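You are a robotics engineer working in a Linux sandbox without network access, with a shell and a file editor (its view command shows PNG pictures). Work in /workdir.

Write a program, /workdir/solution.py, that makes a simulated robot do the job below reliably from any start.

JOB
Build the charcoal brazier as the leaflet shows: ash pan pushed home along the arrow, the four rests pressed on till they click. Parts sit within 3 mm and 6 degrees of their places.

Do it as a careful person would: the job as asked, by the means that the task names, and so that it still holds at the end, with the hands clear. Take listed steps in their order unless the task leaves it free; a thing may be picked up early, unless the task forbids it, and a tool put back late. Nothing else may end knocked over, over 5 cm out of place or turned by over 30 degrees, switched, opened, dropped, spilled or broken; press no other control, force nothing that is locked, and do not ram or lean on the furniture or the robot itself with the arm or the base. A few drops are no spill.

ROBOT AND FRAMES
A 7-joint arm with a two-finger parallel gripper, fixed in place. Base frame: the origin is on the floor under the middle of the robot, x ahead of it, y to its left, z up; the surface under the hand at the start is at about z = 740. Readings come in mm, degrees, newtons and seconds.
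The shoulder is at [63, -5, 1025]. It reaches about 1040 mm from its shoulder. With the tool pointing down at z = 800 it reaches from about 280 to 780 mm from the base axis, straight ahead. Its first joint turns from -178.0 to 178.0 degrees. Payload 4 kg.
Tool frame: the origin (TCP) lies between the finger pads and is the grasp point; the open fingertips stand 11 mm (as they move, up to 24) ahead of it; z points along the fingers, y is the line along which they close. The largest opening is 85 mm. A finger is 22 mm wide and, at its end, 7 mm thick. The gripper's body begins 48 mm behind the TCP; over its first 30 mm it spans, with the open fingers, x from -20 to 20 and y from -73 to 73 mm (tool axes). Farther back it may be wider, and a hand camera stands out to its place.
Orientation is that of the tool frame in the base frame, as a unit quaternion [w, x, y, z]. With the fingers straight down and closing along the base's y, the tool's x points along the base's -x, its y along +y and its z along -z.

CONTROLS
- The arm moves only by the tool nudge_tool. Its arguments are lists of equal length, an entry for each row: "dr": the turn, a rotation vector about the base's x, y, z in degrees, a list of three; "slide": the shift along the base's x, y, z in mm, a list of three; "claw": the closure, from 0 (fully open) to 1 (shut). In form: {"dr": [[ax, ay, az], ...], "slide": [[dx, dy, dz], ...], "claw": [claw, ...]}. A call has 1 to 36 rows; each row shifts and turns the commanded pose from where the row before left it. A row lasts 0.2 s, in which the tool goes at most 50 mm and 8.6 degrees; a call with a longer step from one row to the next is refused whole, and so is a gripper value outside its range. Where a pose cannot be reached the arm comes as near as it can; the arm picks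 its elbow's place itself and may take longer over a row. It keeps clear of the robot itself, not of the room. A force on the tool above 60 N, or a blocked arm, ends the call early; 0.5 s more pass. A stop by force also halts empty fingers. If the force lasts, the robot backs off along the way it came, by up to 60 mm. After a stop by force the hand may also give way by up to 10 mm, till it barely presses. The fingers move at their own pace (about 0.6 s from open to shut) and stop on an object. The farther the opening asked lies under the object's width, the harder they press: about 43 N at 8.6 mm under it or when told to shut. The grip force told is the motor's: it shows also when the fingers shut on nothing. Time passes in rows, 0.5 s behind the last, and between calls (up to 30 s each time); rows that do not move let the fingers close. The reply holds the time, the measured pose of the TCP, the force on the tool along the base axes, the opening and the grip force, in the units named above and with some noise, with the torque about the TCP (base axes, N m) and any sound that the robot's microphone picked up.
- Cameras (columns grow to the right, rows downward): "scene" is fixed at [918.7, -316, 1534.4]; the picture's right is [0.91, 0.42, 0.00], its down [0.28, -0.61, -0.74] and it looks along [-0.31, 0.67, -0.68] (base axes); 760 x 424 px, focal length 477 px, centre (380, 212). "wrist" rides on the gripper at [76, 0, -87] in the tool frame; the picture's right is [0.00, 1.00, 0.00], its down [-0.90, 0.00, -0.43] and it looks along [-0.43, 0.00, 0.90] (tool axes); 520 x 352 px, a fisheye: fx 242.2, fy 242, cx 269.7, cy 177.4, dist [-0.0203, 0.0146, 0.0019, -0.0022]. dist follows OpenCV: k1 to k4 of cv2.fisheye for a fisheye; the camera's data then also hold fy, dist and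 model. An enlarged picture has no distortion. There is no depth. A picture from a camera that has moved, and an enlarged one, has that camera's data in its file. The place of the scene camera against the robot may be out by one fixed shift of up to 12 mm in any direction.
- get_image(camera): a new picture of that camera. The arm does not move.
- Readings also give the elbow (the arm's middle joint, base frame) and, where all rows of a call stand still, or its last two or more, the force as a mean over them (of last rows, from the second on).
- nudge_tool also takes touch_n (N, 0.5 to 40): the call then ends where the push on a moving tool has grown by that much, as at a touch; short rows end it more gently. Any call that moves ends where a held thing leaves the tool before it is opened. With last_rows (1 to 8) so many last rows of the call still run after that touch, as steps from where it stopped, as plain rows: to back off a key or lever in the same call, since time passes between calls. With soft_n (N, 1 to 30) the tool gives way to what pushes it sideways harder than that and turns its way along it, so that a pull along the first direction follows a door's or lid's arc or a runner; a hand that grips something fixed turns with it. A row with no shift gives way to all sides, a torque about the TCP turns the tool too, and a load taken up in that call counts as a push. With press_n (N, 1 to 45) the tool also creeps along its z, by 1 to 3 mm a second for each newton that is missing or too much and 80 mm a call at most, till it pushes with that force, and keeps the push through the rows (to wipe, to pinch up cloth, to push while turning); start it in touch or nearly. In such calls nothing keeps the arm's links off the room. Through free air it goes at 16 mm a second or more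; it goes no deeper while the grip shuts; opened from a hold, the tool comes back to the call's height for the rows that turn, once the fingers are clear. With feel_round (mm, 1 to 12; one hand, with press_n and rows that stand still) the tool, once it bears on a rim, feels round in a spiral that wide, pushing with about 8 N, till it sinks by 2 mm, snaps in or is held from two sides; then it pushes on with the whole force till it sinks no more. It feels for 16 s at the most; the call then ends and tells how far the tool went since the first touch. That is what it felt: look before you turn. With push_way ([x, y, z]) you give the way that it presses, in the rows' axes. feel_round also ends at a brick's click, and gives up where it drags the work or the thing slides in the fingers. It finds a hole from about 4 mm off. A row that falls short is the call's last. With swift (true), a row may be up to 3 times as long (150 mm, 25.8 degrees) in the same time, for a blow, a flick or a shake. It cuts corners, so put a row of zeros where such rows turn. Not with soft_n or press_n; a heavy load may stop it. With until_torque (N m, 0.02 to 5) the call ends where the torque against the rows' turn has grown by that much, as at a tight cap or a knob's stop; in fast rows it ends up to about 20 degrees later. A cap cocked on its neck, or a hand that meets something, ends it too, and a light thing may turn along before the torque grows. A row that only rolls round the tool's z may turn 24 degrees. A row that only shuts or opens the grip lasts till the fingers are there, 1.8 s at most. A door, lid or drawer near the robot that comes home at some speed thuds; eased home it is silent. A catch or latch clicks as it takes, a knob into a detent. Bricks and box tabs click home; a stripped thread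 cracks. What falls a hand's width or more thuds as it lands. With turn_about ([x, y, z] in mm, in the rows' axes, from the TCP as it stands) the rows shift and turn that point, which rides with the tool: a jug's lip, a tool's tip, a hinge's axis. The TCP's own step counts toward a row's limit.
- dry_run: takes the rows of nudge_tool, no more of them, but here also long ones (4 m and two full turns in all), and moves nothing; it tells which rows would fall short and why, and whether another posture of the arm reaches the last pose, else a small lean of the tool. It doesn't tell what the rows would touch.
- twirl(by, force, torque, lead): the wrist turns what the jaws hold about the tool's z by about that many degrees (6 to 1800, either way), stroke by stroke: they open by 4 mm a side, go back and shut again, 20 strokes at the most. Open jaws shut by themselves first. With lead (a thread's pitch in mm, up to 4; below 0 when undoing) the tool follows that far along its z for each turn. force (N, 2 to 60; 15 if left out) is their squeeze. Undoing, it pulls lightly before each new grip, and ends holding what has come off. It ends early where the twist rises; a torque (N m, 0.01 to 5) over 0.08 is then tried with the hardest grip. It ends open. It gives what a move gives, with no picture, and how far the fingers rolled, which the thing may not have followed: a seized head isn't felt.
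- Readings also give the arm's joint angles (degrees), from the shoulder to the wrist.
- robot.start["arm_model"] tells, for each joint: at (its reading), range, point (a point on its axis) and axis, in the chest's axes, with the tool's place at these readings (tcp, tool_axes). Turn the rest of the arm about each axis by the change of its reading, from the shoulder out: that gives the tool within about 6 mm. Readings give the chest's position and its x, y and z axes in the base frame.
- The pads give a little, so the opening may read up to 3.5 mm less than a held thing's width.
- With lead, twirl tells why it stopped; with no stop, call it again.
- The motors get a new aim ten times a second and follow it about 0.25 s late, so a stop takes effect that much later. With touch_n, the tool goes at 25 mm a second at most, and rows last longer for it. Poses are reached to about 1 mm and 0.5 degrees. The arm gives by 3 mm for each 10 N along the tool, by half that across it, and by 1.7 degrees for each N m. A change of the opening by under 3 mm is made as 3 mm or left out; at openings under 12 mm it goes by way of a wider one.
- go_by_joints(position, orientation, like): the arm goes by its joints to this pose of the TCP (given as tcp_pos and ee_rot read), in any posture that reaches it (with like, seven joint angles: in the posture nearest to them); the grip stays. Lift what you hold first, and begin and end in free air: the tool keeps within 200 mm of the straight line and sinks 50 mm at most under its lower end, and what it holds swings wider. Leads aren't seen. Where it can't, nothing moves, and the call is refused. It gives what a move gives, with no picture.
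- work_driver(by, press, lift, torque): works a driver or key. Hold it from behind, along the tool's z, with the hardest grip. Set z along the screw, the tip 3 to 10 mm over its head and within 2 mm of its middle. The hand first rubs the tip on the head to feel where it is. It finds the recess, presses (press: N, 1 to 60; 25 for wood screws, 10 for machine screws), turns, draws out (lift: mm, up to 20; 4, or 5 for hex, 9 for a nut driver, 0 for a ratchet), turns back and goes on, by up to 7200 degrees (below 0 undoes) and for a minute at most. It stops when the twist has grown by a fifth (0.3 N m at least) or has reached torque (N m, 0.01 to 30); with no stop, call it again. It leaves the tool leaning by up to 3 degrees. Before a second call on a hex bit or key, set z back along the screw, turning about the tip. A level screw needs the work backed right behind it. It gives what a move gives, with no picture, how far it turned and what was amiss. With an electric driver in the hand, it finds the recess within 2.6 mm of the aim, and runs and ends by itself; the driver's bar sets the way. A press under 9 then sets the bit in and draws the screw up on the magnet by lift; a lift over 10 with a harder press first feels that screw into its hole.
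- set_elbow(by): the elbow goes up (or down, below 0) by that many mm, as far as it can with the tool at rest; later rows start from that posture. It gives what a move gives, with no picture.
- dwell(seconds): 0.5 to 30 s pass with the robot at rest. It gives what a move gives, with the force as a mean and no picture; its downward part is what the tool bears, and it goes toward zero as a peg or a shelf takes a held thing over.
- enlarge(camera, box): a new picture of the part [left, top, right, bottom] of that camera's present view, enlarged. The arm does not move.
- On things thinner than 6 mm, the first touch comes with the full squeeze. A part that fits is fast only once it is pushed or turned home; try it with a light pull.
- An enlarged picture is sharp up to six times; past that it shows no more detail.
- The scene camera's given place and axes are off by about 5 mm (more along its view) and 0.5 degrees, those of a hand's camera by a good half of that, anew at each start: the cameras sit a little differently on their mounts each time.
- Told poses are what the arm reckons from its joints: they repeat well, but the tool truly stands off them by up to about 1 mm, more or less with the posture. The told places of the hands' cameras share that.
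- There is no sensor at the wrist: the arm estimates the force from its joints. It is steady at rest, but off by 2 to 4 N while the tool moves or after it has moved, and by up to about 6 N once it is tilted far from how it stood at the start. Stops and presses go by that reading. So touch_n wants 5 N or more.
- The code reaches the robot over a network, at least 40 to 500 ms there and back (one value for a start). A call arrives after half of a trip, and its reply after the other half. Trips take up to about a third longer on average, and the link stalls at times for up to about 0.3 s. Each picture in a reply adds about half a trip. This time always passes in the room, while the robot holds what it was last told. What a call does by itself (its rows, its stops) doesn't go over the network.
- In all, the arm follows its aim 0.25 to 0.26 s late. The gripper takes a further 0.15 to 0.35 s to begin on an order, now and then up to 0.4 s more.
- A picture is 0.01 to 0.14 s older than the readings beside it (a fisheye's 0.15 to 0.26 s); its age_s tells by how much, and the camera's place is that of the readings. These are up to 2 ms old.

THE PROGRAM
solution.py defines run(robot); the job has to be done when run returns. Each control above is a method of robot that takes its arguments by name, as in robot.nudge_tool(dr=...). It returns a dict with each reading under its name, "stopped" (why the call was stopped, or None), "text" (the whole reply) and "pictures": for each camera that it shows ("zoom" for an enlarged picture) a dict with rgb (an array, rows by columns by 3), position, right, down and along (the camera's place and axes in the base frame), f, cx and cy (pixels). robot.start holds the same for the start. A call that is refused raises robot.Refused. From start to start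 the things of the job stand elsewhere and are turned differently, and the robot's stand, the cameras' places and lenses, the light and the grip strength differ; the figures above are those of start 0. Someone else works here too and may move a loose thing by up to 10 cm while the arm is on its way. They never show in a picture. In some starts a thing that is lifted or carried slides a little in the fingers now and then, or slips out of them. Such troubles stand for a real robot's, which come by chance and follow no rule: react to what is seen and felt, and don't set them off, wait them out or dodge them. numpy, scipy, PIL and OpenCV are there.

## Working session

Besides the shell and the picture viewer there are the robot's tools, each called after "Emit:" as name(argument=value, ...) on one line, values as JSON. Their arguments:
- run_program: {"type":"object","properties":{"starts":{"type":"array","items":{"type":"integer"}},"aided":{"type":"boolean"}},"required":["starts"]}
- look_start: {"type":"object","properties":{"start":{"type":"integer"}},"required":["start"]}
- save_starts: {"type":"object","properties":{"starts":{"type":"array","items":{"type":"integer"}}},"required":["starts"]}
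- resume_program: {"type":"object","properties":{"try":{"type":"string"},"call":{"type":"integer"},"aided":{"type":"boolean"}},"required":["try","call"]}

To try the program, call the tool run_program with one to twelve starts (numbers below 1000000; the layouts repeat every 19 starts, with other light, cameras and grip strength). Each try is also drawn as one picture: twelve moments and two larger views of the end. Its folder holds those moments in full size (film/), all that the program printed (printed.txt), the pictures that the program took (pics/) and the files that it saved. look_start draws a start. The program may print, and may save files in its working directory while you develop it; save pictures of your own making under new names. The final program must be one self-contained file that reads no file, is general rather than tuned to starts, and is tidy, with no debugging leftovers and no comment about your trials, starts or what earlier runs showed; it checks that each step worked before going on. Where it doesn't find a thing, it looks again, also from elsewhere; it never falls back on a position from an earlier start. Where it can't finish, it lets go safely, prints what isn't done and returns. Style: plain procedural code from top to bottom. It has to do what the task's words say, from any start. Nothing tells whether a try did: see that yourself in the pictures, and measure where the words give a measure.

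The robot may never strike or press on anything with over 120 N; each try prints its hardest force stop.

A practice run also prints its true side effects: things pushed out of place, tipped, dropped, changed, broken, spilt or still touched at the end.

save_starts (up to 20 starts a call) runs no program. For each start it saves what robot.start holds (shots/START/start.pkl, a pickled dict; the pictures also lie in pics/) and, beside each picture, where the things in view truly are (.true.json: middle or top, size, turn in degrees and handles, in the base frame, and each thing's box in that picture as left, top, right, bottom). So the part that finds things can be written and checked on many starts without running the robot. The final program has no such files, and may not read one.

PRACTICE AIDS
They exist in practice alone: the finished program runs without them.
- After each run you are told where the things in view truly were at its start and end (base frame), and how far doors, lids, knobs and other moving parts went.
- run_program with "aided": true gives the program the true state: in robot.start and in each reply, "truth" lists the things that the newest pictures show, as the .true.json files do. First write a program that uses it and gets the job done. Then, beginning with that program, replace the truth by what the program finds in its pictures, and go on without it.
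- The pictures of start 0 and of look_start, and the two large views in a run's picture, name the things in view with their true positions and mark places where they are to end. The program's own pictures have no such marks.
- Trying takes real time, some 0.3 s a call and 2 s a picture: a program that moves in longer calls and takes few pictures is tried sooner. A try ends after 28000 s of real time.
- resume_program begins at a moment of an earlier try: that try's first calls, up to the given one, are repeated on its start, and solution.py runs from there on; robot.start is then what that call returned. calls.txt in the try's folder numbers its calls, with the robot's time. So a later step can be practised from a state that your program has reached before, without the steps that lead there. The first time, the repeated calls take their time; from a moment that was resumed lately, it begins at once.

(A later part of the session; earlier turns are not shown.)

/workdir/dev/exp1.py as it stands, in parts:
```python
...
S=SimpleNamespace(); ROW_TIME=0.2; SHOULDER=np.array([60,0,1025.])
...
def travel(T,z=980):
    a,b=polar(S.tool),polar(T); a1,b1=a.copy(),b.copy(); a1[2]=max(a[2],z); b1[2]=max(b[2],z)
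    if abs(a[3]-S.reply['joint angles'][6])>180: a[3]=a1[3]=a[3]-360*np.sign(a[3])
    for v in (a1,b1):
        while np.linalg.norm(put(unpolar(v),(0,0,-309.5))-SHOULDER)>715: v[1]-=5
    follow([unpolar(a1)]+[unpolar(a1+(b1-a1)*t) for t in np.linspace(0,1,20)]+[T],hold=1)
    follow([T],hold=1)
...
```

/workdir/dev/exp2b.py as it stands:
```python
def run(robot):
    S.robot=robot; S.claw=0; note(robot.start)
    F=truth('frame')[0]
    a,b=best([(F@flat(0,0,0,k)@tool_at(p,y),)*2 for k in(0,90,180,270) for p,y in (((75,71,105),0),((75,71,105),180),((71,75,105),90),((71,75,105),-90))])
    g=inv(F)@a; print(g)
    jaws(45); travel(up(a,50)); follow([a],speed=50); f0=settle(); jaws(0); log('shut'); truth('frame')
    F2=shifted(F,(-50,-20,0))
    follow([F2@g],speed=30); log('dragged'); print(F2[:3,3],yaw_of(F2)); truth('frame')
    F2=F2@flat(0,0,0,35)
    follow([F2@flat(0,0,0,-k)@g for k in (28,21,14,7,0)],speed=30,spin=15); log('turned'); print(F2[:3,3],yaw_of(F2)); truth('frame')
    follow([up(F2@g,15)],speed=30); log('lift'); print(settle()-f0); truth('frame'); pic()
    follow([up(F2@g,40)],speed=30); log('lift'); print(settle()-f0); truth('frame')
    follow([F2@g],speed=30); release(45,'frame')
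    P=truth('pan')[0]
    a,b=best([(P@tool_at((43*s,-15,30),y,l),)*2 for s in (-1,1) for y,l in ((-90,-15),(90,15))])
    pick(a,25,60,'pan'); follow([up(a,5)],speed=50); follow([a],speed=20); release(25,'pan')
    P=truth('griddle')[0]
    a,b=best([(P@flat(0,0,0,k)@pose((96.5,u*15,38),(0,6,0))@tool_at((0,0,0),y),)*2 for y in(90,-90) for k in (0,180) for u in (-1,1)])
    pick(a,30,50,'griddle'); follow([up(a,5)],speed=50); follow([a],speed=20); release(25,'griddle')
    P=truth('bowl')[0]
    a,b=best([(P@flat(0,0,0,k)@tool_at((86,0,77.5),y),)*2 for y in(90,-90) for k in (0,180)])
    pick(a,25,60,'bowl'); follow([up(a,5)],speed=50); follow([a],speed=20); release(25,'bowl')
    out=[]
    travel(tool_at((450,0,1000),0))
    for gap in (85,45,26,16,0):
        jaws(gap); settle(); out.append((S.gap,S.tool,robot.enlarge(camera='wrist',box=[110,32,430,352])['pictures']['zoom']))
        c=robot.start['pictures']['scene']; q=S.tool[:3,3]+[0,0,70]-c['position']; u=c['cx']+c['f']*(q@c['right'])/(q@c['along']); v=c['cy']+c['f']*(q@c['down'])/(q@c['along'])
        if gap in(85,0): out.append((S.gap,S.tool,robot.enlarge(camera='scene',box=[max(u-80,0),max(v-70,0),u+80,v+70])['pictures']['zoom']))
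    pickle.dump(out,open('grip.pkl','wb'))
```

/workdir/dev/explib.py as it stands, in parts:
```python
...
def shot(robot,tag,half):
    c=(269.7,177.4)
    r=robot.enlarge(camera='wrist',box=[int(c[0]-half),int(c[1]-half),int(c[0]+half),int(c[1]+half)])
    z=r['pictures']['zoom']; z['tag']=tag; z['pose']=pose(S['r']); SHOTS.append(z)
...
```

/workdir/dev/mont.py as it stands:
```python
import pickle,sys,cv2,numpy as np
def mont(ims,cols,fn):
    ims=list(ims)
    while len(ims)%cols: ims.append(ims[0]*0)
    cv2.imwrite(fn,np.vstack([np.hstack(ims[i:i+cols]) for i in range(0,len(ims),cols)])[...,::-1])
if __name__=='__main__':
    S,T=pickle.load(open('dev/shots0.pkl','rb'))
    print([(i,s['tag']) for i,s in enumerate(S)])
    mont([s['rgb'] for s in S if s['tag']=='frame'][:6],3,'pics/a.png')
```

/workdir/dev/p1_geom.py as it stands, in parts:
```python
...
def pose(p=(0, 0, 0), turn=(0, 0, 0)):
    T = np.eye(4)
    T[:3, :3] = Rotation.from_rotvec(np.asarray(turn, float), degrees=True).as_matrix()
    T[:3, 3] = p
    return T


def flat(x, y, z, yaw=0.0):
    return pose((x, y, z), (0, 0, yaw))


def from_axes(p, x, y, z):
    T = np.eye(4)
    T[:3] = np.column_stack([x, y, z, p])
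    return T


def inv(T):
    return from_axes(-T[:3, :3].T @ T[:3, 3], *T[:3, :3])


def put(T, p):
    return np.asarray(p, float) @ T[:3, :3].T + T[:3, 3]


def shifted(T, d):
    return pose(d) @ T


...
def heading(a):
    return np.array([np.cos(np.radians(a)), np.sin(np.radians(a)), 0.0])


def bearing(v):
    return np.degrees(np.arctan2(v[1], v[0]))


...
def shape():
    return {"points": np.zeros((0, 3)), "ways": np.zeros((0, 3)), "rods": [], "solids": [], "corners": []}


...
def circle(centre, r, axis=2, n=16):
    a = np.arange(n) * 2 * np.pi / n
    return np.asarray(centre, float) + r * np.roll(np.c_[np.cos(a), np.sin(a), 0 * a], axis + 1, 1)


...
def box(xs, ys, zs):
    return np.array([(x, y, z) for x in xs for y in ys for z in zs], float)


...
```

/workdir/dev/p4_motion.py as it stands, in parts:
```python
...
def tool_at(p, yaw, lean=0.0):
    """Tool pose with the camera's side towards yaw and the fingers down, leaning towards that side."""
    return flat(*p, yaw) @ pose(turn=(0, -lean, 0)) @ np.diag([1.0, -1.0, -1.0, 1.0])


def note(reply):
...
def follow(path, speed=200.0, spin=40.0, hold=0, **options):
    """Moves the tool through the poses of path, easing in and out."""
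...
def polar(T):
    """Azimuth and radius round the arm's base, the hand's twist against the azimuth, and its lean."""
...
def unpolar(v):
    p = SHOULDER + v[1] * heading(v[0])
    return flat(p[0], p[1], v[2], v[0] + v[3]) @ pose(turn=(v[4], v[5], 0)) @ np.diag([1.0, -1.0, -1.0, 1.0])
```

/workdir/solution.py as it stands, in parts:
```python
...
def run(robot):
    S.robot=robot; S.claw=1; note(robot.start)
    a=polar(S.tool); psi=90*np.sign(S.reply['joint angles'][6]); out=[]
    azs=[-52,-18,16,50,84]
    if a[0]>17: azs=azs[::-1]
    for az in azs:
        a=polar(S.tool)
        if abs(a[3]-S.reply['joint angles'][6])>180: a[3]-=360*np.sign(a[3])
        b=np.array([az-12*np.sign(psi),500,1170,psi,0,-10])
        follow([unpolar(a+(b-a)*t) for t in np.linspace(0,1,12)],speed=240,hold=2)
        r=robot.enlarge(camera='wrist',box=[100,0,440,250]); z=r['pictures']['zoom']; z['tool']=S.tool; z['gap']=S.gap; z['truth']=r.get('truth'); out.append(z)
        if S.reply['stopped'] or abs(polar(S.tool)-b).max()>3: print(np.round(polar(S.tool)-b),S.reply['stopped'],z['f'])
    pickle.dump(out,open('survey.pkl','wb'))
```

View /workdir/pics/a.png

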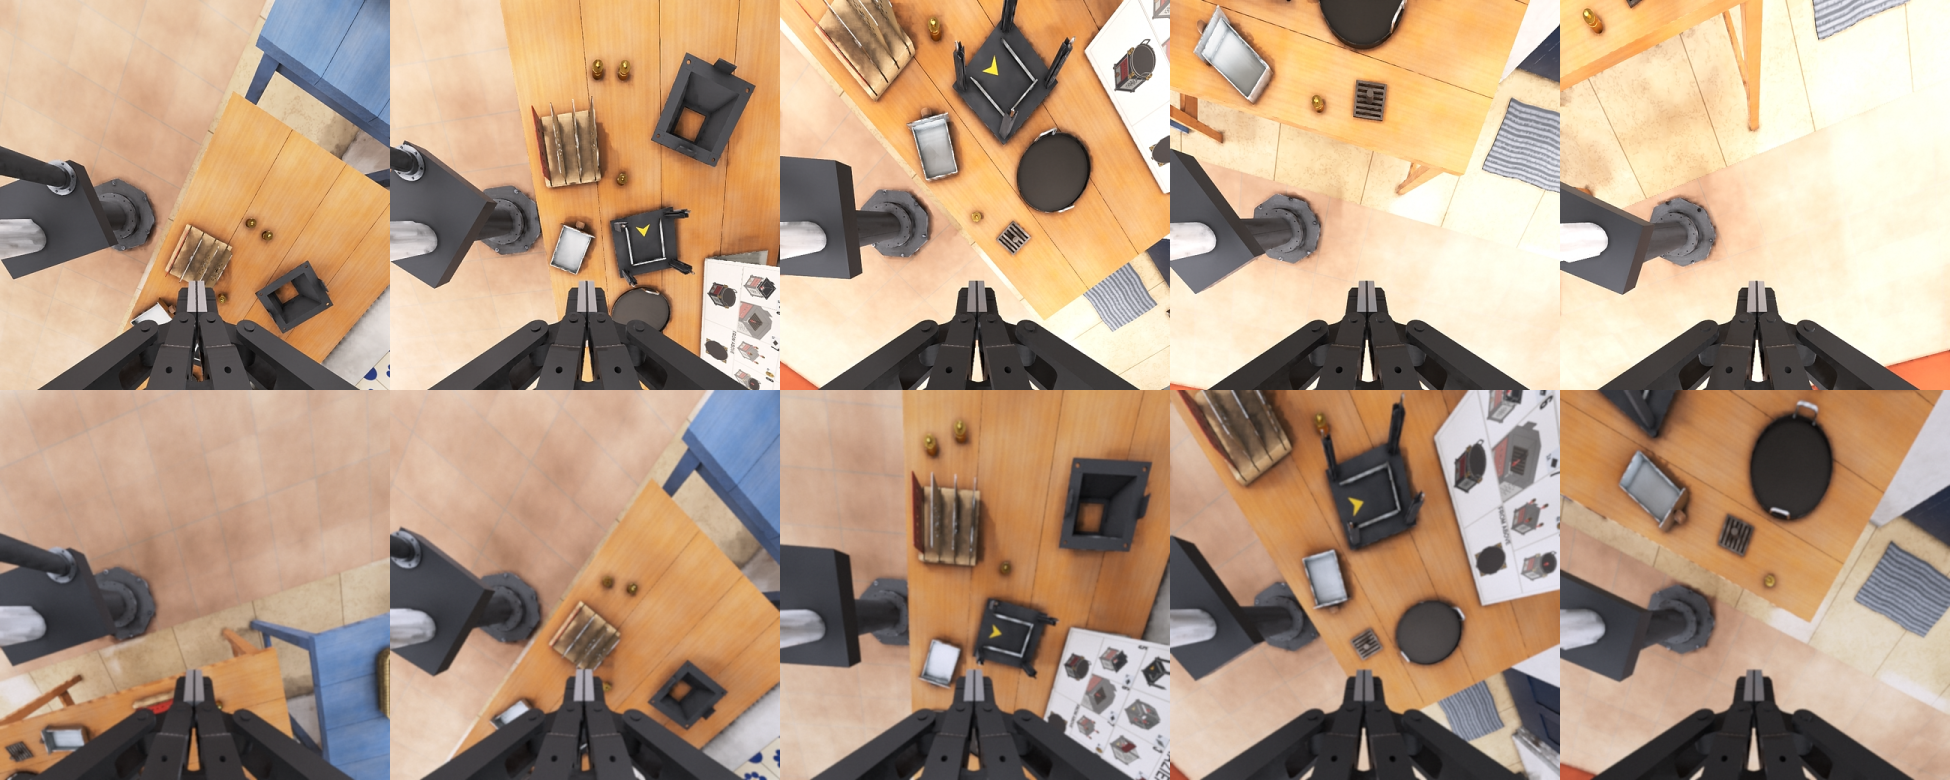

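```bash
cd /workdir; cat > dev/exp3b.py <<'E'
def camera_pose(shot):
    u,_,v=np.linalg.svd(np.column_stack([shot["right"],shot["down"],shot["along"]]))
    return from_axes(shot["position"],*(u@v).T)
def fisheye(points):
    lens=S.lens
    q=put(inv(S.tool@S.mount),points); r=np.hypot(q[:,0],q[:,1])+1e-9
    a=np.minimum(np.arctan2(r,q[:,2]),1.5); a=a*np.polyval([*lens["dist"][::-1],1],a*a)
    return q[:,:2]*(a/r)[:,None]*(lens["f"],lens["fy"])+(lens["cx"],lens["cy"])
def picture(points):
    uv=fisheye(points); size=np.array(S.lens["rgb"].shape[1::-1]); m=np.array([70,0])
    low=np.clip(uv.min(0),m,size-m-40); high=np.clip(uv.max(0),low+40,size-m)
    r=S.robot.enlarge(camera="wrist",box=[int(v) for v in (*low,*high)])
    z=r['pictures']['zoom']; z['tool']=S.tool; z['gap']=S.gap; z['truth']=r.get('truth'); return z
def vantage(p,height,twist):
    az=bearing(p-SHOULDER)
    for back in range(0,600,20):
        T=pose(turn=-np.degrees(np.arctan2(back,height))*heading(az+90))@tool_at((0,0,0),az+twist,10)
        T=shifted(T,p+(0,0,height)-back*heading(az)-put(T,S.mount[:3,3]))
        if np.linalg.norm(put(T,(0,0,-309.5))-SHOULDER)<700: break
    return T
def go(T):
    a=polar(S.tool); b=polar(T)
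    if abs(a[3]-S.reply['joint angles'][6])>180: a[3]-=360*np.sign(a[3])
    follow([unpolar(a+(b-a)*t) for t in np.linspace(0,1,12)],speed=240,hold=2)
    if S.reply['stopped'] or abs(polar(S.tool)-b).max()>3: print(np.round(polar(S.tool)-b),S.reply['stopped'])
def run(robot):
    S.robot=robot; S.claw=1; note(robot.start); S.lens=robot.start['pictures']['wrist']; S.mount=inv(S.tool)@camera_pose(S.lens)
    a=polar(S.tool); psi=90*np.sign(S.reply['joint angles'][6]); out=[]
    azs=[-48,-16,16,48,80]
    if a[0]>17: azs=azs[::-1]
    for az in azs:
        A=flat(60,0,740,az)
        go(vantage(put(A,(590,0,0)),500,psi))
        out.append(picture(put(A,circle((600,0,0),380))))
    fr=[t for z in out for t in z['truth'] if 'frame' in t['name']][0]; F=flat(*fr['centre'][:2],740,fr['yaw'])
    for tw,h in ((psi*1.3,300),(0,340),(-psi*1.3,300)):
        go(vantage(put(F,(0,0,40)),h-40,tw)); out.append(picture(put(F,box((-95,95),(-95,95),(0,126)))))
    pickle.dump(out,open('survey.pkl','wb'))
E
cat dev/p1_geom.py dev/p4_motion.py dev/exp1.py dev/exp3b.py > solution.py
```

```text
(no output)
```

Emit:
run_program(starts=[20,28], aided=true)

```text
start 20: the program ran to its end; ended at 35 s after 16 calls; force stops 0; side effects: none; picture: runs/011_start20/film.png
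truly, at the start (base frame, mm): brazier frame middle [500.0, 496.0, 803.0], turned 46.0 degrees; brazier front middle [165.0, 419.0, 793.0], turned -45.0 degrees; brazier wall middle [193.0, 448.0, 793.0], turned -45.0 degrees; brazier wall middle [224.0, 479.0, 793.0], turned -45.0 degrees; brazier wall middle [252.0, 507.0, 793.0], turned -45.0 degrees; ash pan middle [574.0, 278.0, 757.0], turned -27.0 degrees; fire bowl middle [443.0, 768.0, 775.0], turned -105.0 degrees; fire grate middle [363.0, 348.0, 756.0], turned 12.0 degrees; round griddle middle [782.0, 129.0, 760.0], turned -65.0 degrees; griddle rest middle [44.0, 633.0, 755.0], turned -123.0 degrees; griddle rest middle [201.0, 736.0, 755.0], turned 22.0 degrees; griddle rest middle [336.0, 570.0, 755.0], turned -48.0 degrees; griddle rest middle [558.0, 78.0, 755.0], turned -67.0 degrees
truly, at the end (base frame, mm): brazier frame middle [500.0, 496.0, 803.0], turned 46.0 degrees; brazier front middle [165.0, 419.0, 793.0], turned -45.0 degrees; brazier wall middle [193.0, 448.0, 793.0], turned -45.0 degrees; brazier wall middle [224.0, 479.0, 793.0], turned -45.0 degrees; brazier wall middle [252.0, 507.0, 793.0], turned -45.0 degrees; ash pan middle [574.0, 278.0, 757.0], turned -27.0 degrees; fire bowl middle [443.0, 768.0, 775.0], turned -105.0 degrees; fire grate middle [363.0, 348.0, 756.0], turned 12.0 degrees; round griddle middle [782.0, 129.0, 760.0], turned -65.0 degrees; griddle rest middle [44.0, 633.0, 755.0], turned -123.0 degrees; griddle rest middle [201.0, 736.0, 755.0], turned 22.0 degrees; griddle rest middle [336.0, 570.0, 755.0], turned -48.0 degrees; griddle rest middle [558.0, 78.0, 755.0], turned -67.0 degrees; charcoal brazier leaflet middle [850.0, 492.0, 873.0], turned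 -41.0 degrees

start 28: the program ran to its end; ended at 31 s after 16 calls; force stops 0; side effects: none; picture: runs/011_start28/film.png
truly, at the start (base frame, mm): brazier frame middle [610.0, -64.0, 803.0], turned -79.0 degrees; brazier front middle [363.0, 180.0, 793.0], turned -90.0 degrees; brazier wall middle [403.0, 180.0, 793.0], turned -90.0 degrees; brazier wall middle [447.0, 180.0, 793.0], turned -90.0 degrees; brazier wall middle [487.0, 180.0, 793.0], turned -90.0 degrees; ash pan middle [408.0, -121.0, 757.0], turned 92.0 degrees; fire bowl middle [716.0, 150.0, 775.0], turned 3.0 degrees; fire grate middle [472.0, -247.0, 756.0], turned -89.0 degrees; round griddle middle [579.0, -414.0, 760.0], turned 173.0 degrees; griddle rest middle [604.0, 335.0, 755.0], turned -41.0 degrees; griddle rest middle [570.0, 143.0, 755.0], turned 32.0 degrees; griddle rest middle [504.0, 349.0, 755.0], turned -125.0 degrees; griddle rest middle [412.0, -514.0, 755.0], turned 155.0 degrees
truly, at the end (base frame, mm): brazier frame middle [610.0, -64.0, 803.0], turned -79.0 degrees; brazier front middle [363.0, 180.0, 793.0], turned -90.0 degrees; brazier wall middle [403.0, 180.0, 793.0], turned -90.0 degrees; brazier wall middle [447.0, 180.0, 793.0], turned -90.0 degrees; brazier wall middle [487.0, 180.0, 793.0], turned -90.0 degrees; ash pan middle [408.0, -121.0, 757.0], turned 92.0 degrees; fire bowl middle [716.0, 150.0, 775.0], turned 3.0 degrees; fire grate middle [472.0, -247.0, 756.0], turned -89.0 degrees; round griddle middle [579.0, -414.0, 760.0], turned 173.0 degrees; griddle rest middle [604.0, 335.0, 755.0], turned -41.0 degrees; griddle rest middle [570.0, 143.0, 755.0], turned 32.0 degrees; griddle rest middle [504.0,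 349.0, 755.0], turned -125.0 degrees; griddle rest middle [412.0, -514.0, 755.0], turned 155.0 degrees; charcoal brazier leaflet middle [869.0, -291.0, 873.0], turned -89.0 degrees
```

```bash
cd /workdir; cat runs/011_start2*/printed.txt; python3 -c "
import pickle,sys,cv2,numpy as np
sys.path.insert(0,'dev')
from mont import mont
ims=[]
for d in ('011_start20','011_start28'):
    V=pickle.load(open(f'runs/{d}/survey.pkl','rb')); ims+=[cv2.resize(v['rgb'],None,fx=.7,fy=.7,interpolation=cv2.INTER_AREA) for v in V]
    print([v['f'] for v in V])
mont(ims,4,'pics/a.png')
"
```

```text
[260.4, 259.1, 259.0, 259.2, 260.4, 278.5, 487.7, 290.5]
[259.1, 259.1, 260.2, 259.3, 260.4, 335.2, 371.3, 253.3]
```

View /workdir/pics/a.png

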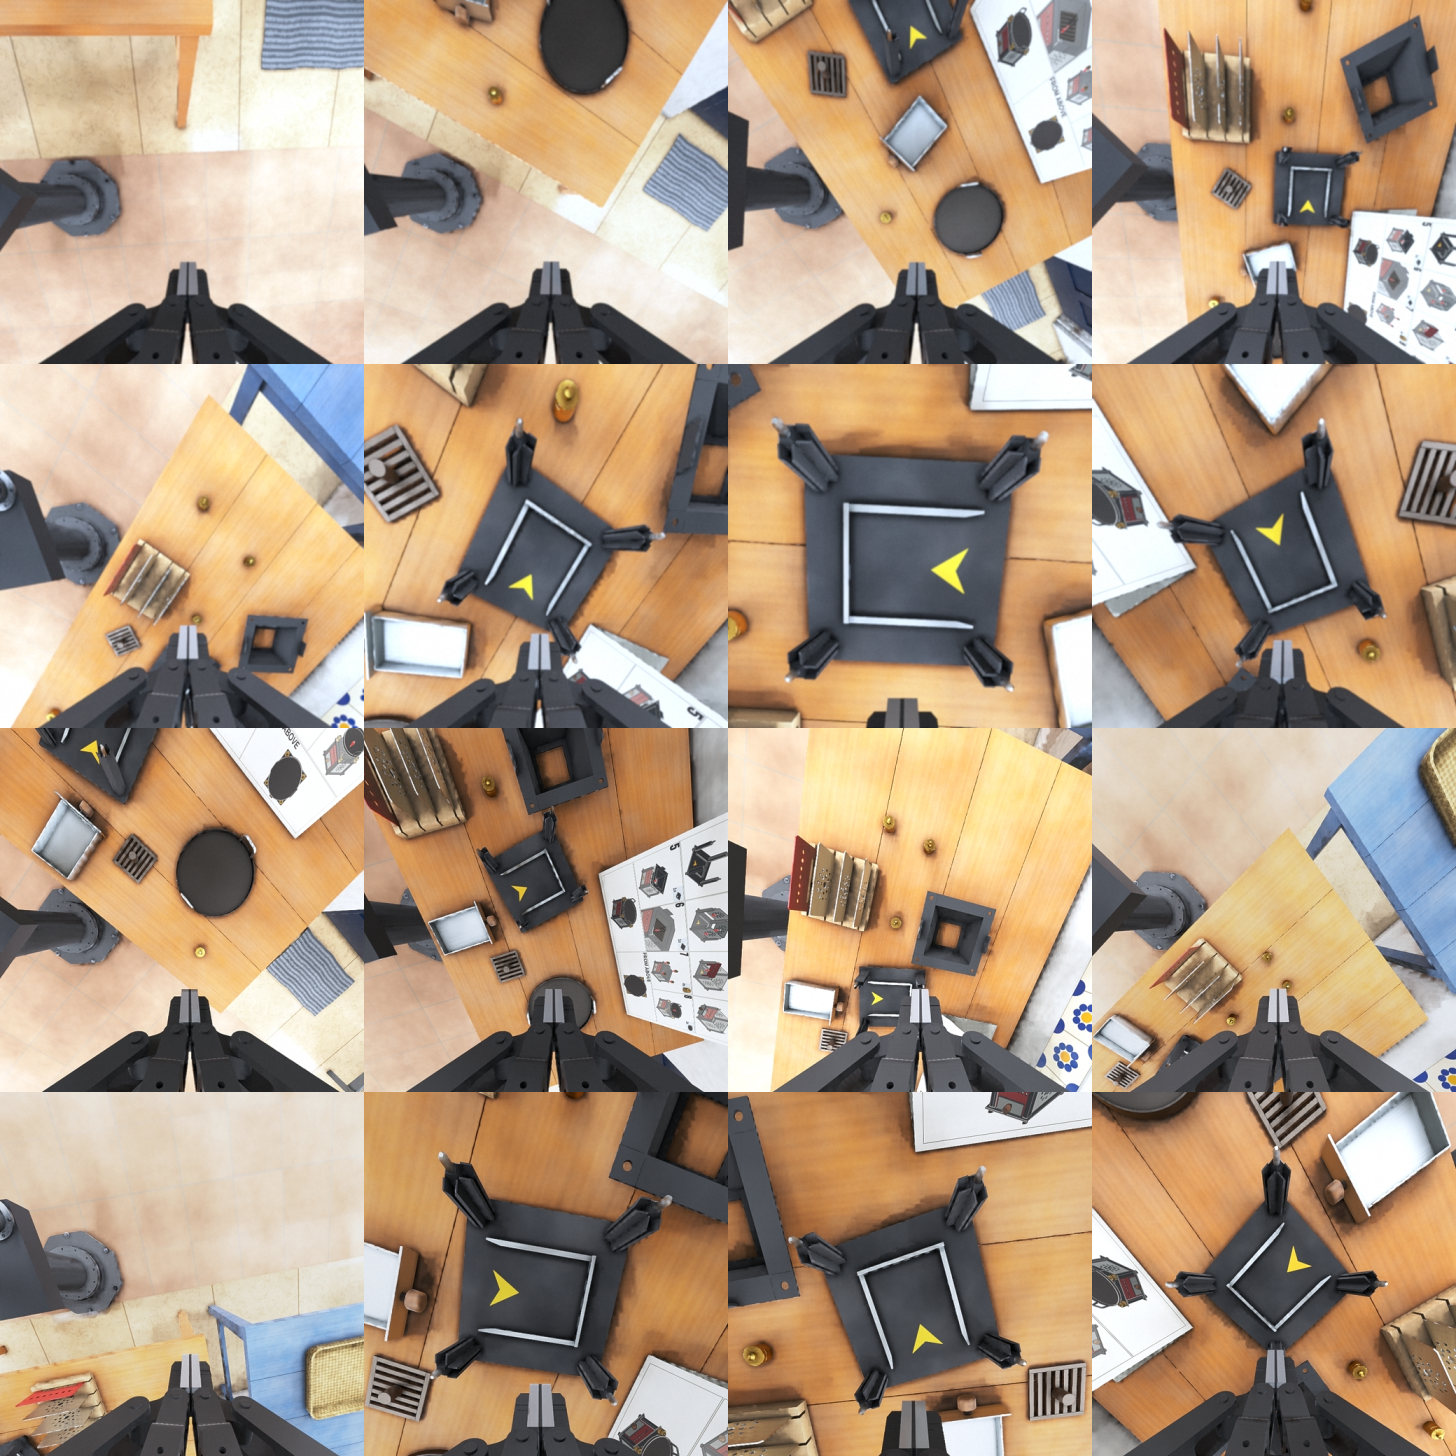

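Emit:
run_program(starts=[19,21,22,23,24,26,29,30,31,32,33,34], aided=true)

```text
start 19: the program ran to its end; ended at 33 s after 16 calls; force stops 0; side effects: none; picture: runs/012_start19/film.png
truly, at the start (base frame, mm): brazier frame middle [604.0, 405.0, 803.0], turned -129.0 degrees; brazier front middle [235.0, 419.0, 793.0], turned -45.0 degrees; brazier wall middle [264.0, 448.0, 793.0], turned -45.0 degrees; brazier wall middle [295.0, 479.0, 793.0], turned -45.0 degrees; brazier wall middle [323.0, 507.0, 793.0], turned -45.0 degrees; ash pan middle [436.0, 265.0, 757.0], turned -163.0 degrees; fire bowl middle [486.0, 707.0, 775.0], turned 108.0 degrees; fire grate middle [675.0, 39.0, 756.0], turned 53.0 degrees; round griddle middle [760.0, 220.0, 760.0], turned -64.0 degrees; griddle rest middle [278.0, 682.0, 755.0], turned 168.0 degrees; griddle rest middle [228.0, 644.0, 755.0], turned -14.0 degrees; griddle rest middle [434.0, 497.0, 755.0], turned -117.0 degrees; griddle rest middle [558.0, 94.0, 755.0], turned 9.0 degrees
truly, at the end (base frame, mm): brazier frame middle [604.0, 405.0, 803.0], turned -129.0 degrees; brazier front middle [235.0, 419.0, 793.0], turned -45.0 degrees; brazier wall middle [264.0, 448.0, 793.0], turned -45.0 degrees; brazier wall middle [295.0, 479.0, 793.0], turned -45.0 degrees; brazier wall middle [323.0, 507.0, 793.0], turned -45.0 degrees; ash pan middle [436.0, 265.0, 757.0], turned -163.0 degrees; fire bowl middle [486.0, 707.0, 775.0], turned 108.0 degrees; fire grate middle [675.0, 39.0, 756.0], turned 53.0 degrees; round griddle middle [760.0, 220.0, 760.0], turned -64.0 degrees; griddle rest middle [278.0, 682.0, 755.0], turned 168.0 degrees; griddle rest middle [228.0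, 644.0, 755.0], turned -14.0 degrees; griddle rest middle [434.0, 497.0, 755.0], turned -117.0 degrees; griddle rest middle [558.0, 94.0, 755.0], turned 9.0 degrees

start 21: the program ran to its end; ended at 28 s after 16 calls; force stops 0; side effects: none; picture: runs/012_start21/film.png
truly, at the start (base frame, mm): brazier frame middle [573.0, 303.0, 803.0], turned 22.0 degrees; brazier front middle [200.0, 313.0, 793.0], turned -45.0 degrees; brazier wall middle [228.0, 342.0, 793.0], turned -45.0 degrees; brazier wall middle [259.0, 373.0, 793.0], turned -45.0 degrees; brazier wall middle [287.0, 401.0, 793.0], turned -45.0 degrees; ash pan middle [436.0, 161.0, 757.0], turned 53.0 degrees; fire bowl middle [446.0, 548.0, 775.0], turned 119.0 degrees; fire grate middle [680.0, -112.0, 756.0], turned 18.0 degrees; round griddle middle [750.0, 106.0, 760.0], turned 51.0 degrees; griddle rest middle [295.0, 465.0, 755.0], turned 132.0 degrees; griddle rest middle [157.0, 429.0, 755.0], turned 122.0 degrees; griddle rest middle [242.0, 569.0, 755.0], turned -110.0 degrees; griddle rest middle [495.0, 52.0, 755.0], turned -125.0 degrees
truly, at the end (base frame, mm): brazier frame middle [573.0, 303.0, 803.0], turned 22.0 degrees; brazier front middle [200.0, 313.0, 793.0], turned -45.0 degrees; brazier wall middle [228.0, 342.0, 793.0], turned -45.0 degrees; brazier wall middle [259.0, 373.0, 793.0], turned -45.0 degrees; brazier wall middle [287.0, 401.0, 793.0], turned -45.0 degrees; ash pan middle [436.0, 161.0, 757.0], turned 53.0 degrees; fire bowl middle [446.0, 548.0, 775.0], turned 119.0 degrees; fire grate middle [680.0, -112.0, 756.0], turned 18.0 degrees; round griddle middle [750.0, 106.0, 760.0], turned 51.0 degrees; griddle rest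 middle [295.0, 465.0, 755.0], turned 132.0 degrees; griddle rest middle [157.0, 429.0, 755.0], turned 122.0 degrees; griddle rest middle [242.0, 569.0, 755.0], turned -110.0 degrees; griddle rest middle [495.0, 52.0, 755.0], turned -125.0 degrees; charcoal brazier leaflet middle [882.0, 342.0, 873.0], turned -44.0 degrees

start 22: the program ran to its end; ended at 31 s after 16 calls; force stops 0; side effects: none; picture: runs/012_start22/film.png
truly, at the start (base frame, mm): brazier frame middle [542.0, 452.0, 803.0], turned -62.0 degrees; brazier front middle [200.0, 455.0, 793.0], turned -45.0 degrees; brazier wall middle [228.0, 483.0, 793.0], turned -45.0 degrees; brazier wall middle [259.0, 514.0, 793.0], turned -45.0 degrees; brazier wall middle [287.0, 542.0, 793.0], turned -45.0 degrees; ash pan middle [372.0, 308.0, 757.0], turned -104.0 degrees; fire bowl middle [470.0, 704.0, 775.0], turned 47.0 degrees; fire grate middle [575.0, 121.0, 756.0], turned 54.0 degrees; round griddle middle [744.0, 255.0, 760.0], turned -151.0 degrees; griddle rest middle [357.0, 564.0, 755.0], turned 38.0 degrees; griddle rest middle [86.0, 639.0, 755.0], turned 154.0 degrees; griddle rest middle [309.0, 424.0, 755.0], turned 78.0 degrees; griddle rest middle [788.0, 75.0, 755.0], turned -135.0 degrees
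truly, at the end (base frame, mm): brazier frame middle [542.0, 452.0, 803.0], turned -62.0 degrees; brazier front middle [200.0, 455.0, 793.0], turned -45.0 degrees; brazier wall middle [228.0, 483.0, 793.0], turned -45.0 degrees; brazier wall middle [259.0, 514.0, 793.0], turned -45.0 degrees; brazier wall middle [287.0, 542.0, 793.0], turned -45.0 degrees; ash pan middle [372.0, 308.0, 757.0], turned -104.0 degrees; fire bowl middle [470.0, 704.0, 775.0], turned 47.0 degrees; fire grate middle [575.0, 121.0, 756.0], turned 54.0 degrees; round griddle middle [744.0, 255.0, 760.0], turned -151.0 degrees; griddle rest middle [357.0, 564.0, 755.0], turned 38.0 degrees; griddle rest middle [86.0, 639.0, 755.0], turned 154.0 degrees; griddle rest middle [309.0, 424.0, 755.0], turned 78.0 degrees; griddle rest middle [788.0, 75.0, 755.0], turned -135.0 degrees; charcoal brazier leaflet middle [851.0, 506.0, 873.0], turned -46.0 degrees

start 23: the program ran to its end; ended at 29 s after 16 calls; force stops 0; side effects: none; picture: runs/012_start23/film.png
truly, at the start (base frame, mm): brazier frame middle [540.0, 381.0, 803.0], turned 49.0 degrees; brazier front middle [200.0, 384.0, 793.0], turned -45.0 degrees; brazier wall middle [229.0, 412.0, 793.0], turned -45.0 degrees; brazier wall middle [259.0, 443.0, 793.0], turned -45.0 degrees; brazier wall middle [288.0, 472.0, 793.0], turned -45.0 degrees; ash pan middle [427.0, 223.0, 757.0], turned 137.0 degrees; fire bowl middle [469.0, 654.0, 775.0], turned -115.0 degrees; fire grate middle [547.0, 86.0, 756.0], turned -1.0 degrees; round griddle middle [776.0, 133.0, 760.0], turned -137.0 degrees; griddle rest middle [362.0, 302.0, 755.0], turned -127.0 degrees; griddle rest middle [131.0, 476.0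, 755.0], turned -144.0 degrees; griddle rest middle [71.0, 662.0, 755.0], turned 82.0 degrees; griddle rest middle [716.0, -37.0, 755.0], turned 87.0 degrees
truly, at the end (base frame, mm): brazier frame middle [540.0, 381.0, 803.0], turned 49.0 degrees; brazier front middle [200.0, 384.0, 793.0], turned -45.0 degrees; brazier wall middle [229.0, 412.0, 793.0], turned -45.0 degrees; brazier wall middle [259.0, 443.0, 793.0], turned -45.0 degrees; brazier wall middle [288.0, 472.0, 793.0], turned -45.0 degrees; ash pan middle [427.0, 223.0, 757.0], turned 137.0 degrees; fire bowl middle [469.0, 654.0, 775.0], turned -115.0 degrees; fire grate middle [547.0, 86.0, 756.0], turned -1.0 degrees; round griddle middle [776.0, 133.0, 760.0], turned -137.0 degrees; griddle rest middle [362.0, 302.0, 755.0], turned -127.0 degrees; griddle rest middle [131.0, 476.0, 755.0], turned -144.0 degrees; griddle rest middle [71.0, 662.0, 755.0], turned 82.0 degrees; griddle rest middle [716.0, -37.0, 755.0], turned 87.0 degrees

start 24: the program ran to its end; ended at 30 s after 16 calls; force stops 0; side effects: none; picture: runs/012_start24/film.png
truly, at the start (base frame, mm): brazier frame middle [665.0, 15.0, 803.0], turned -101.0 degrees; brazier front middle [413.0, 280.0, 793.0], turned -90.0 degrees; brazier wall middle [453.0, 280.0, 793.0], turned -90.0 degrees; brazier wall middle [497.0, 280.0, 793.0], turned -90.0 degrees; brazier wall middle [537.0, 280.0, 793.0], turned -90.0 degrees; ash pan middle [459.0, -98.0, 757.0], turned -15.0 degrees; fire bowl middle [839.0, 336.0, 775.0], turned -178.0 degrees; fire grate middle [469.0, -302.0, 756.0], turned -87.0 degrees; round griddle middle [650.0, -367.0, 760.0], turned -169.0 degrees; griddle rest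 middle [427.0, 446.0, 755.0], turned 102.0 degrees; griddle rest middle [495.0, 474.0, 755.0], turned 152.0 degrees; griddle rest middle [633.0, 197.0, 755.0], turned -49.0 degrees; griddle rest middle [408.0, -434.0, 755.0], turned 88.0 degrees
truly, at the end (base frame, mm): brazier frame middle [665.0, 15.0, 803.0], turned -101.0 degrees; brazier front middle [413.0, 280.0, 793.0], turned -90.0 degrees; brazier wall middle [453.0, 280.0, 793.0], turned -90.0 degrees; brazier wall middle [497.0, 280.0, 793.0], turned -90.0 degrees; brazier wall middle [537.0, 280.0, 793.0], turned -90.0 degrees; ash pan middle [459.0, -98.0, 757.0], turned -15.0 degrees; fire bowl middle [839.0, 336.0, 775.0], turned -178.0 degrees; fire grate middle [469.0, -302.0, 756.0], turned -87.0 degrees; round griddle middle [650.0, -367.0, 760.0], turned -169.0 degrees; griddle rest middle [427.0, 446.0, 755.0], turned 102.0 degrees; griddle rest middle [495.0, 474.0, 755.0], turned 152.0 degrees; griddle rest middle [633.0, 197.0, 755.0], turned -49.0 degrees; griddle rest middle [408.0, -434.0, 755.0], turned 88.0 degrees; charcoal brazier leaflet middle [932.0, -164.0, 873.0], turned -94.0 degrees

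start 26: the program ran to its end; ended at 35 s after 16 calls; force stops 0; side effects: none; picture: runs/012_start26/film.png
truly, at the start (base frame, mm): brazier frame middle [507.0, 187.0, 803.0], turned 131.0 degrees; brazier front middle [271.0, 243.0, 793.0], turned -45.0 degrees; brazier wall middle [299.0, 271.0, 793.0], turned -45.0 degrees; brazier wall middle [330.0, 302.0, 793.0], turned -45.0 degrees; brazier wall middle [358.0, 330.0, 793.0], turned -45.0 degrees; ash pan middle [660.0, 42.0, 757.0], turned -46.0 degrees; fire bowl middle [547.0, 457.0, 775.0], turned -44.0 degrees; fire grate middle [773.0, -245.0, 756.0], turned 50.0 degrees; round griddle middle [869.0, -96.0, 760.0], turned -52.0 degrees; griddle rest middle [395.0, 479.0, 755.0], turned -150.0 degrees; griddle rest middle [361.0, 398.0, 755.0], turned 54.0 degrees; griddle rest middle [306.0, 472.0, 755.0], turned -26.0 degrees; griddle rest middle [689.0, -62.0, 755.0], turned 59.0 degrees
truly, at the end (base frame, mm): brazier frame middle [507.0, 187.0, 803.0], turned 131.0 degrees; brazier front middle [271.0, 243.0, 793.0], turned -45.0 degrees; brazier wall middle [299.0, 271.0, 793.0], turned -45.0 degrees; brazier wall middle [330.0, 302.0, 793.0], turned -45.0 degrees; brazier wall middle [358.0, 330.0, 793.0], turned -45.0 degrees; ash pan middle [660.0, 42.0, 757.0], turned -46.0 degrees; fire bowl middle [547.0, 457.0, 775.0], turned -44.0 degrees; fire grate middle [773.0, -245.0, 756.0], turned 50.0 degrees; round griddle middle [869.0, -96.0, 760.0], turned -52.0 degrees; griddle rest middle [361.0, 398.0, 755.0], turned 54.0 degrees; griddle rest middle [306.0, 472.0, 755.0], turned -26.0 degrees; griddle rest middle [689.0, -62.0, 755.0], turned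 59.0 degrees; charcoal brazier leaflet middle [878.0, 274.0, 873.0], turned -35.0 degrees

start 29: the program ran to its end; ended at 29 s after 16 calls; force stops 0; side effects: none; picture: runs/012_start29/film.png
truly, at the start (base frame, mm): brazier frame middle [404.0, 259.0, 803.0], turned -144.0 degrees; brazier front middle [200.0, 384.0, 793.0], turned -45.0 degrees; brazier wall middle [228.0, 412.0, 793.0], turned -45.0 degrees; brazier wall middle [259.0, 443.0, 793.0], turned -45.0 degrees; brazier wall middle [287.0, 472.0, 793.0], turned -45.0 degrees; ash pan middle [631.0, 339.0, 757.0], turned -97.0 degrees; fire bowl middle [477.0, 549.0, 775.0], turned -156.0 degrees; fire grate middle [553.0, 42.0, 756.0], turned -43.0 degrees; round griddle middle [788.0, 105.0, 760.0], turned 4.0 degrees; griddle rest middle [192.0, 575.0, 755.0], turned 50.0 degrees; griddle rest middle [322.0, 704.0, 755.0], turned -150.0 degrees; griddle rest middle [87.0, 497.0, 755.0], turned -174.0 degrees; griddle rest middle [601.0, 166.0, 755.0], turned -167.0 degrees
truly, at the end (base frame, mm): brazier frame middle [404.0, 259.0, 803.0], turned -144.0 degrees; brazier front middle [200.0, 384.0, 793.0], turned -45.0 degrees; brazier wall middle [228.0, 412.0, 793.0], turned -45.0 degrees; brazier wall middle [259.0, 443.0, 793.0], turned -45.0 degrees; brazier wall middle [287.0, 472.0, 793.0], turned -45.0 degrees; ash pan middle [631.0, 339.0, 757.0], turned -97.0 degrees; fire bowl middle [477.0, 549.0, 775.0], turned -156.0 degrees; fire grate middle [553.0, 42.0, 756.0], turned -43.0 degrees; round griddle middle [788.0, 105.0, 760.0], turned 4.0 degrees; griddle rest middle [192.0, 575.0, 755.0], turned 50.0 degrees; griddle rest middle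 [322.0, 704.0, 755.0], turned -150.0 degrees; griddle rest middle [87.0, 497.0, 755.0], turned -174.0 degrees; griddle rest middle [601.0, 166.0, 755.0], turned -167.0 degrees

start 30: the program ran to its end; ended at 32 s after 16 calls; force stops 0; side effects: none; picture: runs/012_start30/film.png
truly, at the start (base frame, mm): brazier frame middle [600.0, 202.0, 803.0], turned 133.0 degrees; brazier front middle [342.0, 243.0, 793.0], turned -45.0 degrees; brazier wall middle [370.0, 271.0, 793.0], turned -45.0 degrees; brazier wall middle [401.0, 302.0, 793.0], turned -45.0 degrees; brazier wall middle [429.0, 330.0, 793.0], turned -45.0 degrees; ash pan middle [655.0, -10.0, 757.0], turned -41.0 degrees; fire bowl middle [555.0, 479.0, 775.0], turned -139.0 degrees; fire grate middle [815.0, 155.0, 756.0], turned -54.0 degrees; round griddle middle [939.0, -65.0, 760.0], turned 92.0 degrees; griddle rest middle [299.0, 380.0, 755.0], turned 149.0 degrees; griddle rest middle [234.0, 326.0, 755.0], turned 144.0 degrees; griddle rest middle [445.0, 167.0, 755.0], turned 72.0 degrees; griddle rest middle [758.0, -188.0, 755.0], turned 39.0 degrees
truly, at the end (base frame, mm): brazier frame middle [600.0, 202.0, 803.0], turned 133.0 degrees; brazier front middle [342.0, 243.0, 793.0], turned -45.0 degrees; brazier wall middle [370.0, 271.0, 793.0], turned -45.0 degrees; brazier wall middle [401.0, 302.0, 793.0], turned -45.0 degrees; brazier wall middle [429.0, 330.0, 793.0], turned -45.0 degrees; ash pan middle [655.0, -10.0, 757.0], turned -41.0 degrees; fire bowl middle [555.0, 479.0, 775.0], turned -139.0 degrees; fire grate middle [815.0, 155.0, 756.0], turned -54.0 degrees; round griddle middle [939.0, -65.0, 760.0], turned 92.0 degrees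; griddle rest middle [299.0, 380.0, 755.0], turned 149.0 degrees; griddle rest middle [234.0, 326.0, 755.0], turned 144.0 degrees; griddle rest middle [445.0, 167.0, 755.0], turned 72.0 degrees; griddle rest middle [758.0, -188.0, 755.0], turned 39.0 degrees

start 31: the program ran to its end; ended at 30 s after 16 calls; force stops 0; side effects: none; picture: runs/012_start31/film.png
truly, at the start (base frame, mm): brazier frame middle [431.0, 574.0, 803.0], turned 108.0 degrees; brazier front middle [94.0, 490.0, 793.0], turned -45.0 degrees; brazier wall middle [122.0, 518.0, 793.0], turned -45.0 degrees; brazier wall middle [153.0, 549.0, 793.0], turned -45.0 degrees; brazier wall middle [181.0, 578.0, 793.0], turned -45.0 degrees; ash pan middle [354.0, 271.0, 757.0], turned 138.0 degrees; fire bowl middle [359.0, 862.0, 775.0], turned 52.0 degrees; fire grate middle [538.0, 373.0, 756.0], turned -163.0 degrees; round griddle middle [737.0, 169.0, 760.0], turned -54.0 degrees; griddle rest middle [155.0, 675.0, 755.0], turned -79.0 degrees; griddle rest middle [246.0, 386.0, 755.0], turned -151.0 degrees; griddle rest middle [66.0, 702.0, 755.0], turned 31.0 degrees; griddle rest middle [546.0, 235.0, 755.0], turned -51.0 degrees
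truly, at the end (base frame, mm): brazier frame middle [431.0, 574.0, 803.0], turned 108.0 degrees; brazier front middle [94.0, 490.0, 793.0], turned -45.0 degrees; brazier wall middle [122.0, 518.0, 793.0], turned -45.0 degrees; brazier wall middle [153.0, 549.0, 793.0], turned -45.0 degrees; brazier wall middle [181.0, 578.0, 793.0], turned -45.0 degrees; ash pan middle [354.0, 271.0, 757.0], turned 138.0 degrees; fire bowl middle [359.0, 862.0, 775.0], turned 52.0 degrees; fire grate middle [538.0, 373.0, 756.0], turned -163.0 degrees; round griddle middle [737.0, 169.0, 760.0], turned -54.0 degrees; griddle rest middle [155.0, 675.0, 755.0], turned -79.0 degrees; griddle rest middle [246.0, 386.0, 755.0], turned -151.0 degrees; griddle rest middle [66.0, 702.0, 755.0], turned 31.0 degrees; griddle rest middle [546.0, 235.0, 755.0], turned -51.0 degrees

start 32: the program ran to its end; ended at 28 s after 16 calls; force stops 0; side effects: none; picture: runs/012_start32/film.png
truly, at the start (base frame, mm): brazier frame middle [530.0, 91.0, 803.0], turned -70.0 degrees; brazier front middle [263.0, 280.0, 793.0], turned -90.0 degrees; brazier wall middle [303.0, 280.0, 793.0], turned -90.0 degrees; brazier wall middle [347.0, 280.0, 793.0], turned -90.0 degrees; brazier wall middle [387.0, 280.0, 793.0], turned -90.0 degrees; ash pan middle [304.0, 63.0, 757.0], turned -41.0 degrees; fire bowl middle [623.0, 385.0, 775.0], turned -40.0 degrees; fire grate middle [310.0, -108.0, 756.0], turned 113.0 degrees; round griddle middle [490.0, -334.0, 760.0], turned 18.0 degrees; griddle rest middle [260.0, 430.0, 755.0], turned -31.0 degrees; griddle rest middle [414.0, 496.0, 755.0], turned 19.0 degrees; griddle rest middle [465.0, 528.0, 755.0], turned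 65.0 degrees; griddle rest middle [471.0, -111.0, 755.0], turned 174.0 degrees
truly, at the end (base frame, mm): brazier frame middle [530.0, 91.0, 803.0], turned -70.0 degrees; brazier front middle [263.0, 280.0, 793.0], turned -90.0 degrees; brazier wall middle [303.0, 280.0, 793.0], turned -90.0 degrees; brazier wall middle [347.0, 280.0, 793.0], turned -90.0 degrees; brazier wall middle [387.0, 280.0, 793.0], turned -90.0 degrees; ash pan middle [304.0, 63.0, 757.0], turned -41.0 degrees; fire bowl middle [623.0, 385.0, 775.0], turned -40.0 degrees; fire grate middle [310.0, -108.0, 756.0], turned 113.0 degrees; round griddle middle [490.0, -334.0, 760.0], turned 18.0 degrees; griddle rest middle [260.0, 430.0, 755.0], turned -31.0 degrees; griddle rest middle [414.0, 496.0, 755.0], turned 19.0 degrees; griddle rest middle [465.0, 528.0, 755.0], turned 65.0 degrees; griddle rest middle [471.0, -111.0, 755.0], turned 174.0 degrees; charcoal brazier leaflet middle [789.0, -148.0, 873.0], turned -86.0 degrees

start 33: the program ran to its end; ended at 30 s after 16 calls; force stops 0; side effects: none; picture: runs/012_start33/film.png
truly, at the start (base frame, mm): brazier frame middle [340.0, 335.0, 803.0], turned -133.0 degrees; brazier front middle [165.0, 419.0, 793.0], turned -45.0 degrees; brazier wall middle [193.0, 448.0, 793.0], turned -45.0 degrees; brazier wall middle [224.0, 479.0, 793.0], turned -45.0 degrees; brazier wall middle [252.0, 507.0, 793.0], turned -45.0 degrees; ash pan middle [453.0, 166.0, 757.0], turned 51.0 degrees; fire bowl middle [568.0, 606.0, 775.0], turned 113.0 degrees; fire grate middle [575.0, 331.0, 756.0], turned -157.0 degrees; round griddle middle [699.0, 125.0, 760.0], turned 44.0 degrees; griddle rest middle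 [153.0, 597.0, 755.0], turned -54.0 degrees; griddle rest middle [376.0, 662.0, 755.0], turned -57.0 degrees; griddle rest middle [134.0, 777.0, 755.0], turned 47.0 degrees; griddle rest middle [574.0, -17.0, 755.0], turned -94.0 degrees
truly, at the end (base frame, mm): brazier frame middle [340.0, 335.0, 803.0], turned -133.0 degrees; brazier front middle [165.0, 419.0, 793.0], turned -45.0 degrees; brazier wall middle [193.0, 448.0, 793.0], turned -45.0 degrees; brazier wall middle [224.0, 479.0, 793.0], turned -45.0 degrees; brazier wall middle [252.0, 507.0, 793.0], turned -45.0 degrees; ash pan middle [453.0, 166.0, 757.0], turned 51.0 degrees; fire bowl middle [568.0, 606.0, 775.0], turned 113.0 degrees; fire grate middle [575.0, 331.0, 756.0], turned -157.0 degrees; round griddle middle [699.0, 125.0, 760.0], turned 44.0 degrees; griddle rest middle [153.0, 597.0, 755.0], turned -54.0 degrees; griddle rest middle [376.0, 662.0, 755.0], turned -57.0 degrees; griddle rest middle [134.0, 777.0, 755.0], turned 47.0 degrees; griddle rest middle [574.0, -17.0, 755.0], turned -94.0 degrees

start 34: the program ran to its end; ended at 34 s after 16 calls; force stops 0; side effects: none; picture: runs/012_start34/film.png
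truly, at the start (base frame, mm): brazier frame middle [436.0, 544.0, 803.0], turned -35.0 degrees; brazier front middle [129.0, 526.0, 793.0], turned -45.0 degrees; brazier wall middle [158.0, 554.0, 793.0], turned -45.0 degrees; brazier wall middle [188.0, 585.0, 793.0], turned -45.0 degrees; brazier wall middle [217.0, 613.0, 793.0], turned -45.0 degrees; ash pan middle [292.0, 362.0, 757.0], turned -159.0 degrees; fire bowl middle [349.0, 770.0, 775.0], turned 129.0 degrees; fire grate middle [594.0, 130.0, 756.0], turned -12.0 degrees; round griddle middle [621.0, 377.0, 760.0], turned -47.0 degrees; griddle rest middle [48.0, 617.0, 755.0], turned -169.0 degrees; griddle rest middle [267.0, 518.0, 755.0], turned 93.0 degrees; griddle rest middle [130.0, 750.0, 755.0], turned -50.0 degrees; griddle rest middle [423.0, 283.0, 755.0], turned -161.0 degrees
truly, at the end (base frame, mm): brazier frame middle [436.0, 544.0, 803.0], turned -35.0 degrees; brazier front middle [129.0, 526.0, 793.0], turned -45.0 degrees; brazier wall middle [158.0, 554.0, 793.0], turned -45.0 degrees; brazier wall middle [188.0, 585.0, 793.0], turned -45.0 degrees; brazier wall middle [217.0, 613.0, 793.0], turned -45.0 degrees; ash pan middle [292.0, 362.0, 757.0], turned -159.0 degrees; fire bowl middle [349.0, 770.0, 775.0], turned 129.0 degrees; fire grate middle [594.0, 130.0, 756.0], turned -12.0 degrees; round griddle middle [621.0, 377.0, 760.0], turned -47.0 degrees; griddle rest middle [48.0, 617.0, 755.0], turned -169.0 degrees; griddle rest middle [267.0, 518.0, 755.0], turned 93.0 degrees; griddle rest middle [130.0, 750.0, 755.0], turned -50.0 degrees; griddle rest middle [423.0, 283.0, 755.0], turned -161.0 degrees
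```

```bash
cd /workdir; cat runs/012*/printed.txt | head; python3 -c "
import pickle,sys,cv2,numpy as np
sys.path.insert(0,'dev')
from mont import mont
S,T=pickle.load(open('dev/shots8.pkl','rb')); ims=[s['rgb'] for s in S if s['tag']=='front' and s['rgb'].shape[1]==520]
S,T=pickle.load(open('dev/shots0.pkl','rb')); print(set(s['tag'] for s in S)); ims+=[s['rgb'] for s in S if s['tag'] in('front','rack','wall') and s['rgb'].shape[1]==520]
print(len(ims))
mont(ims[:6],3,'pics/a.png')
"
```

```text
{'griddle', 'bowl', 'frame', 'pan', 'front', 'rest', 'grate'}
8
```

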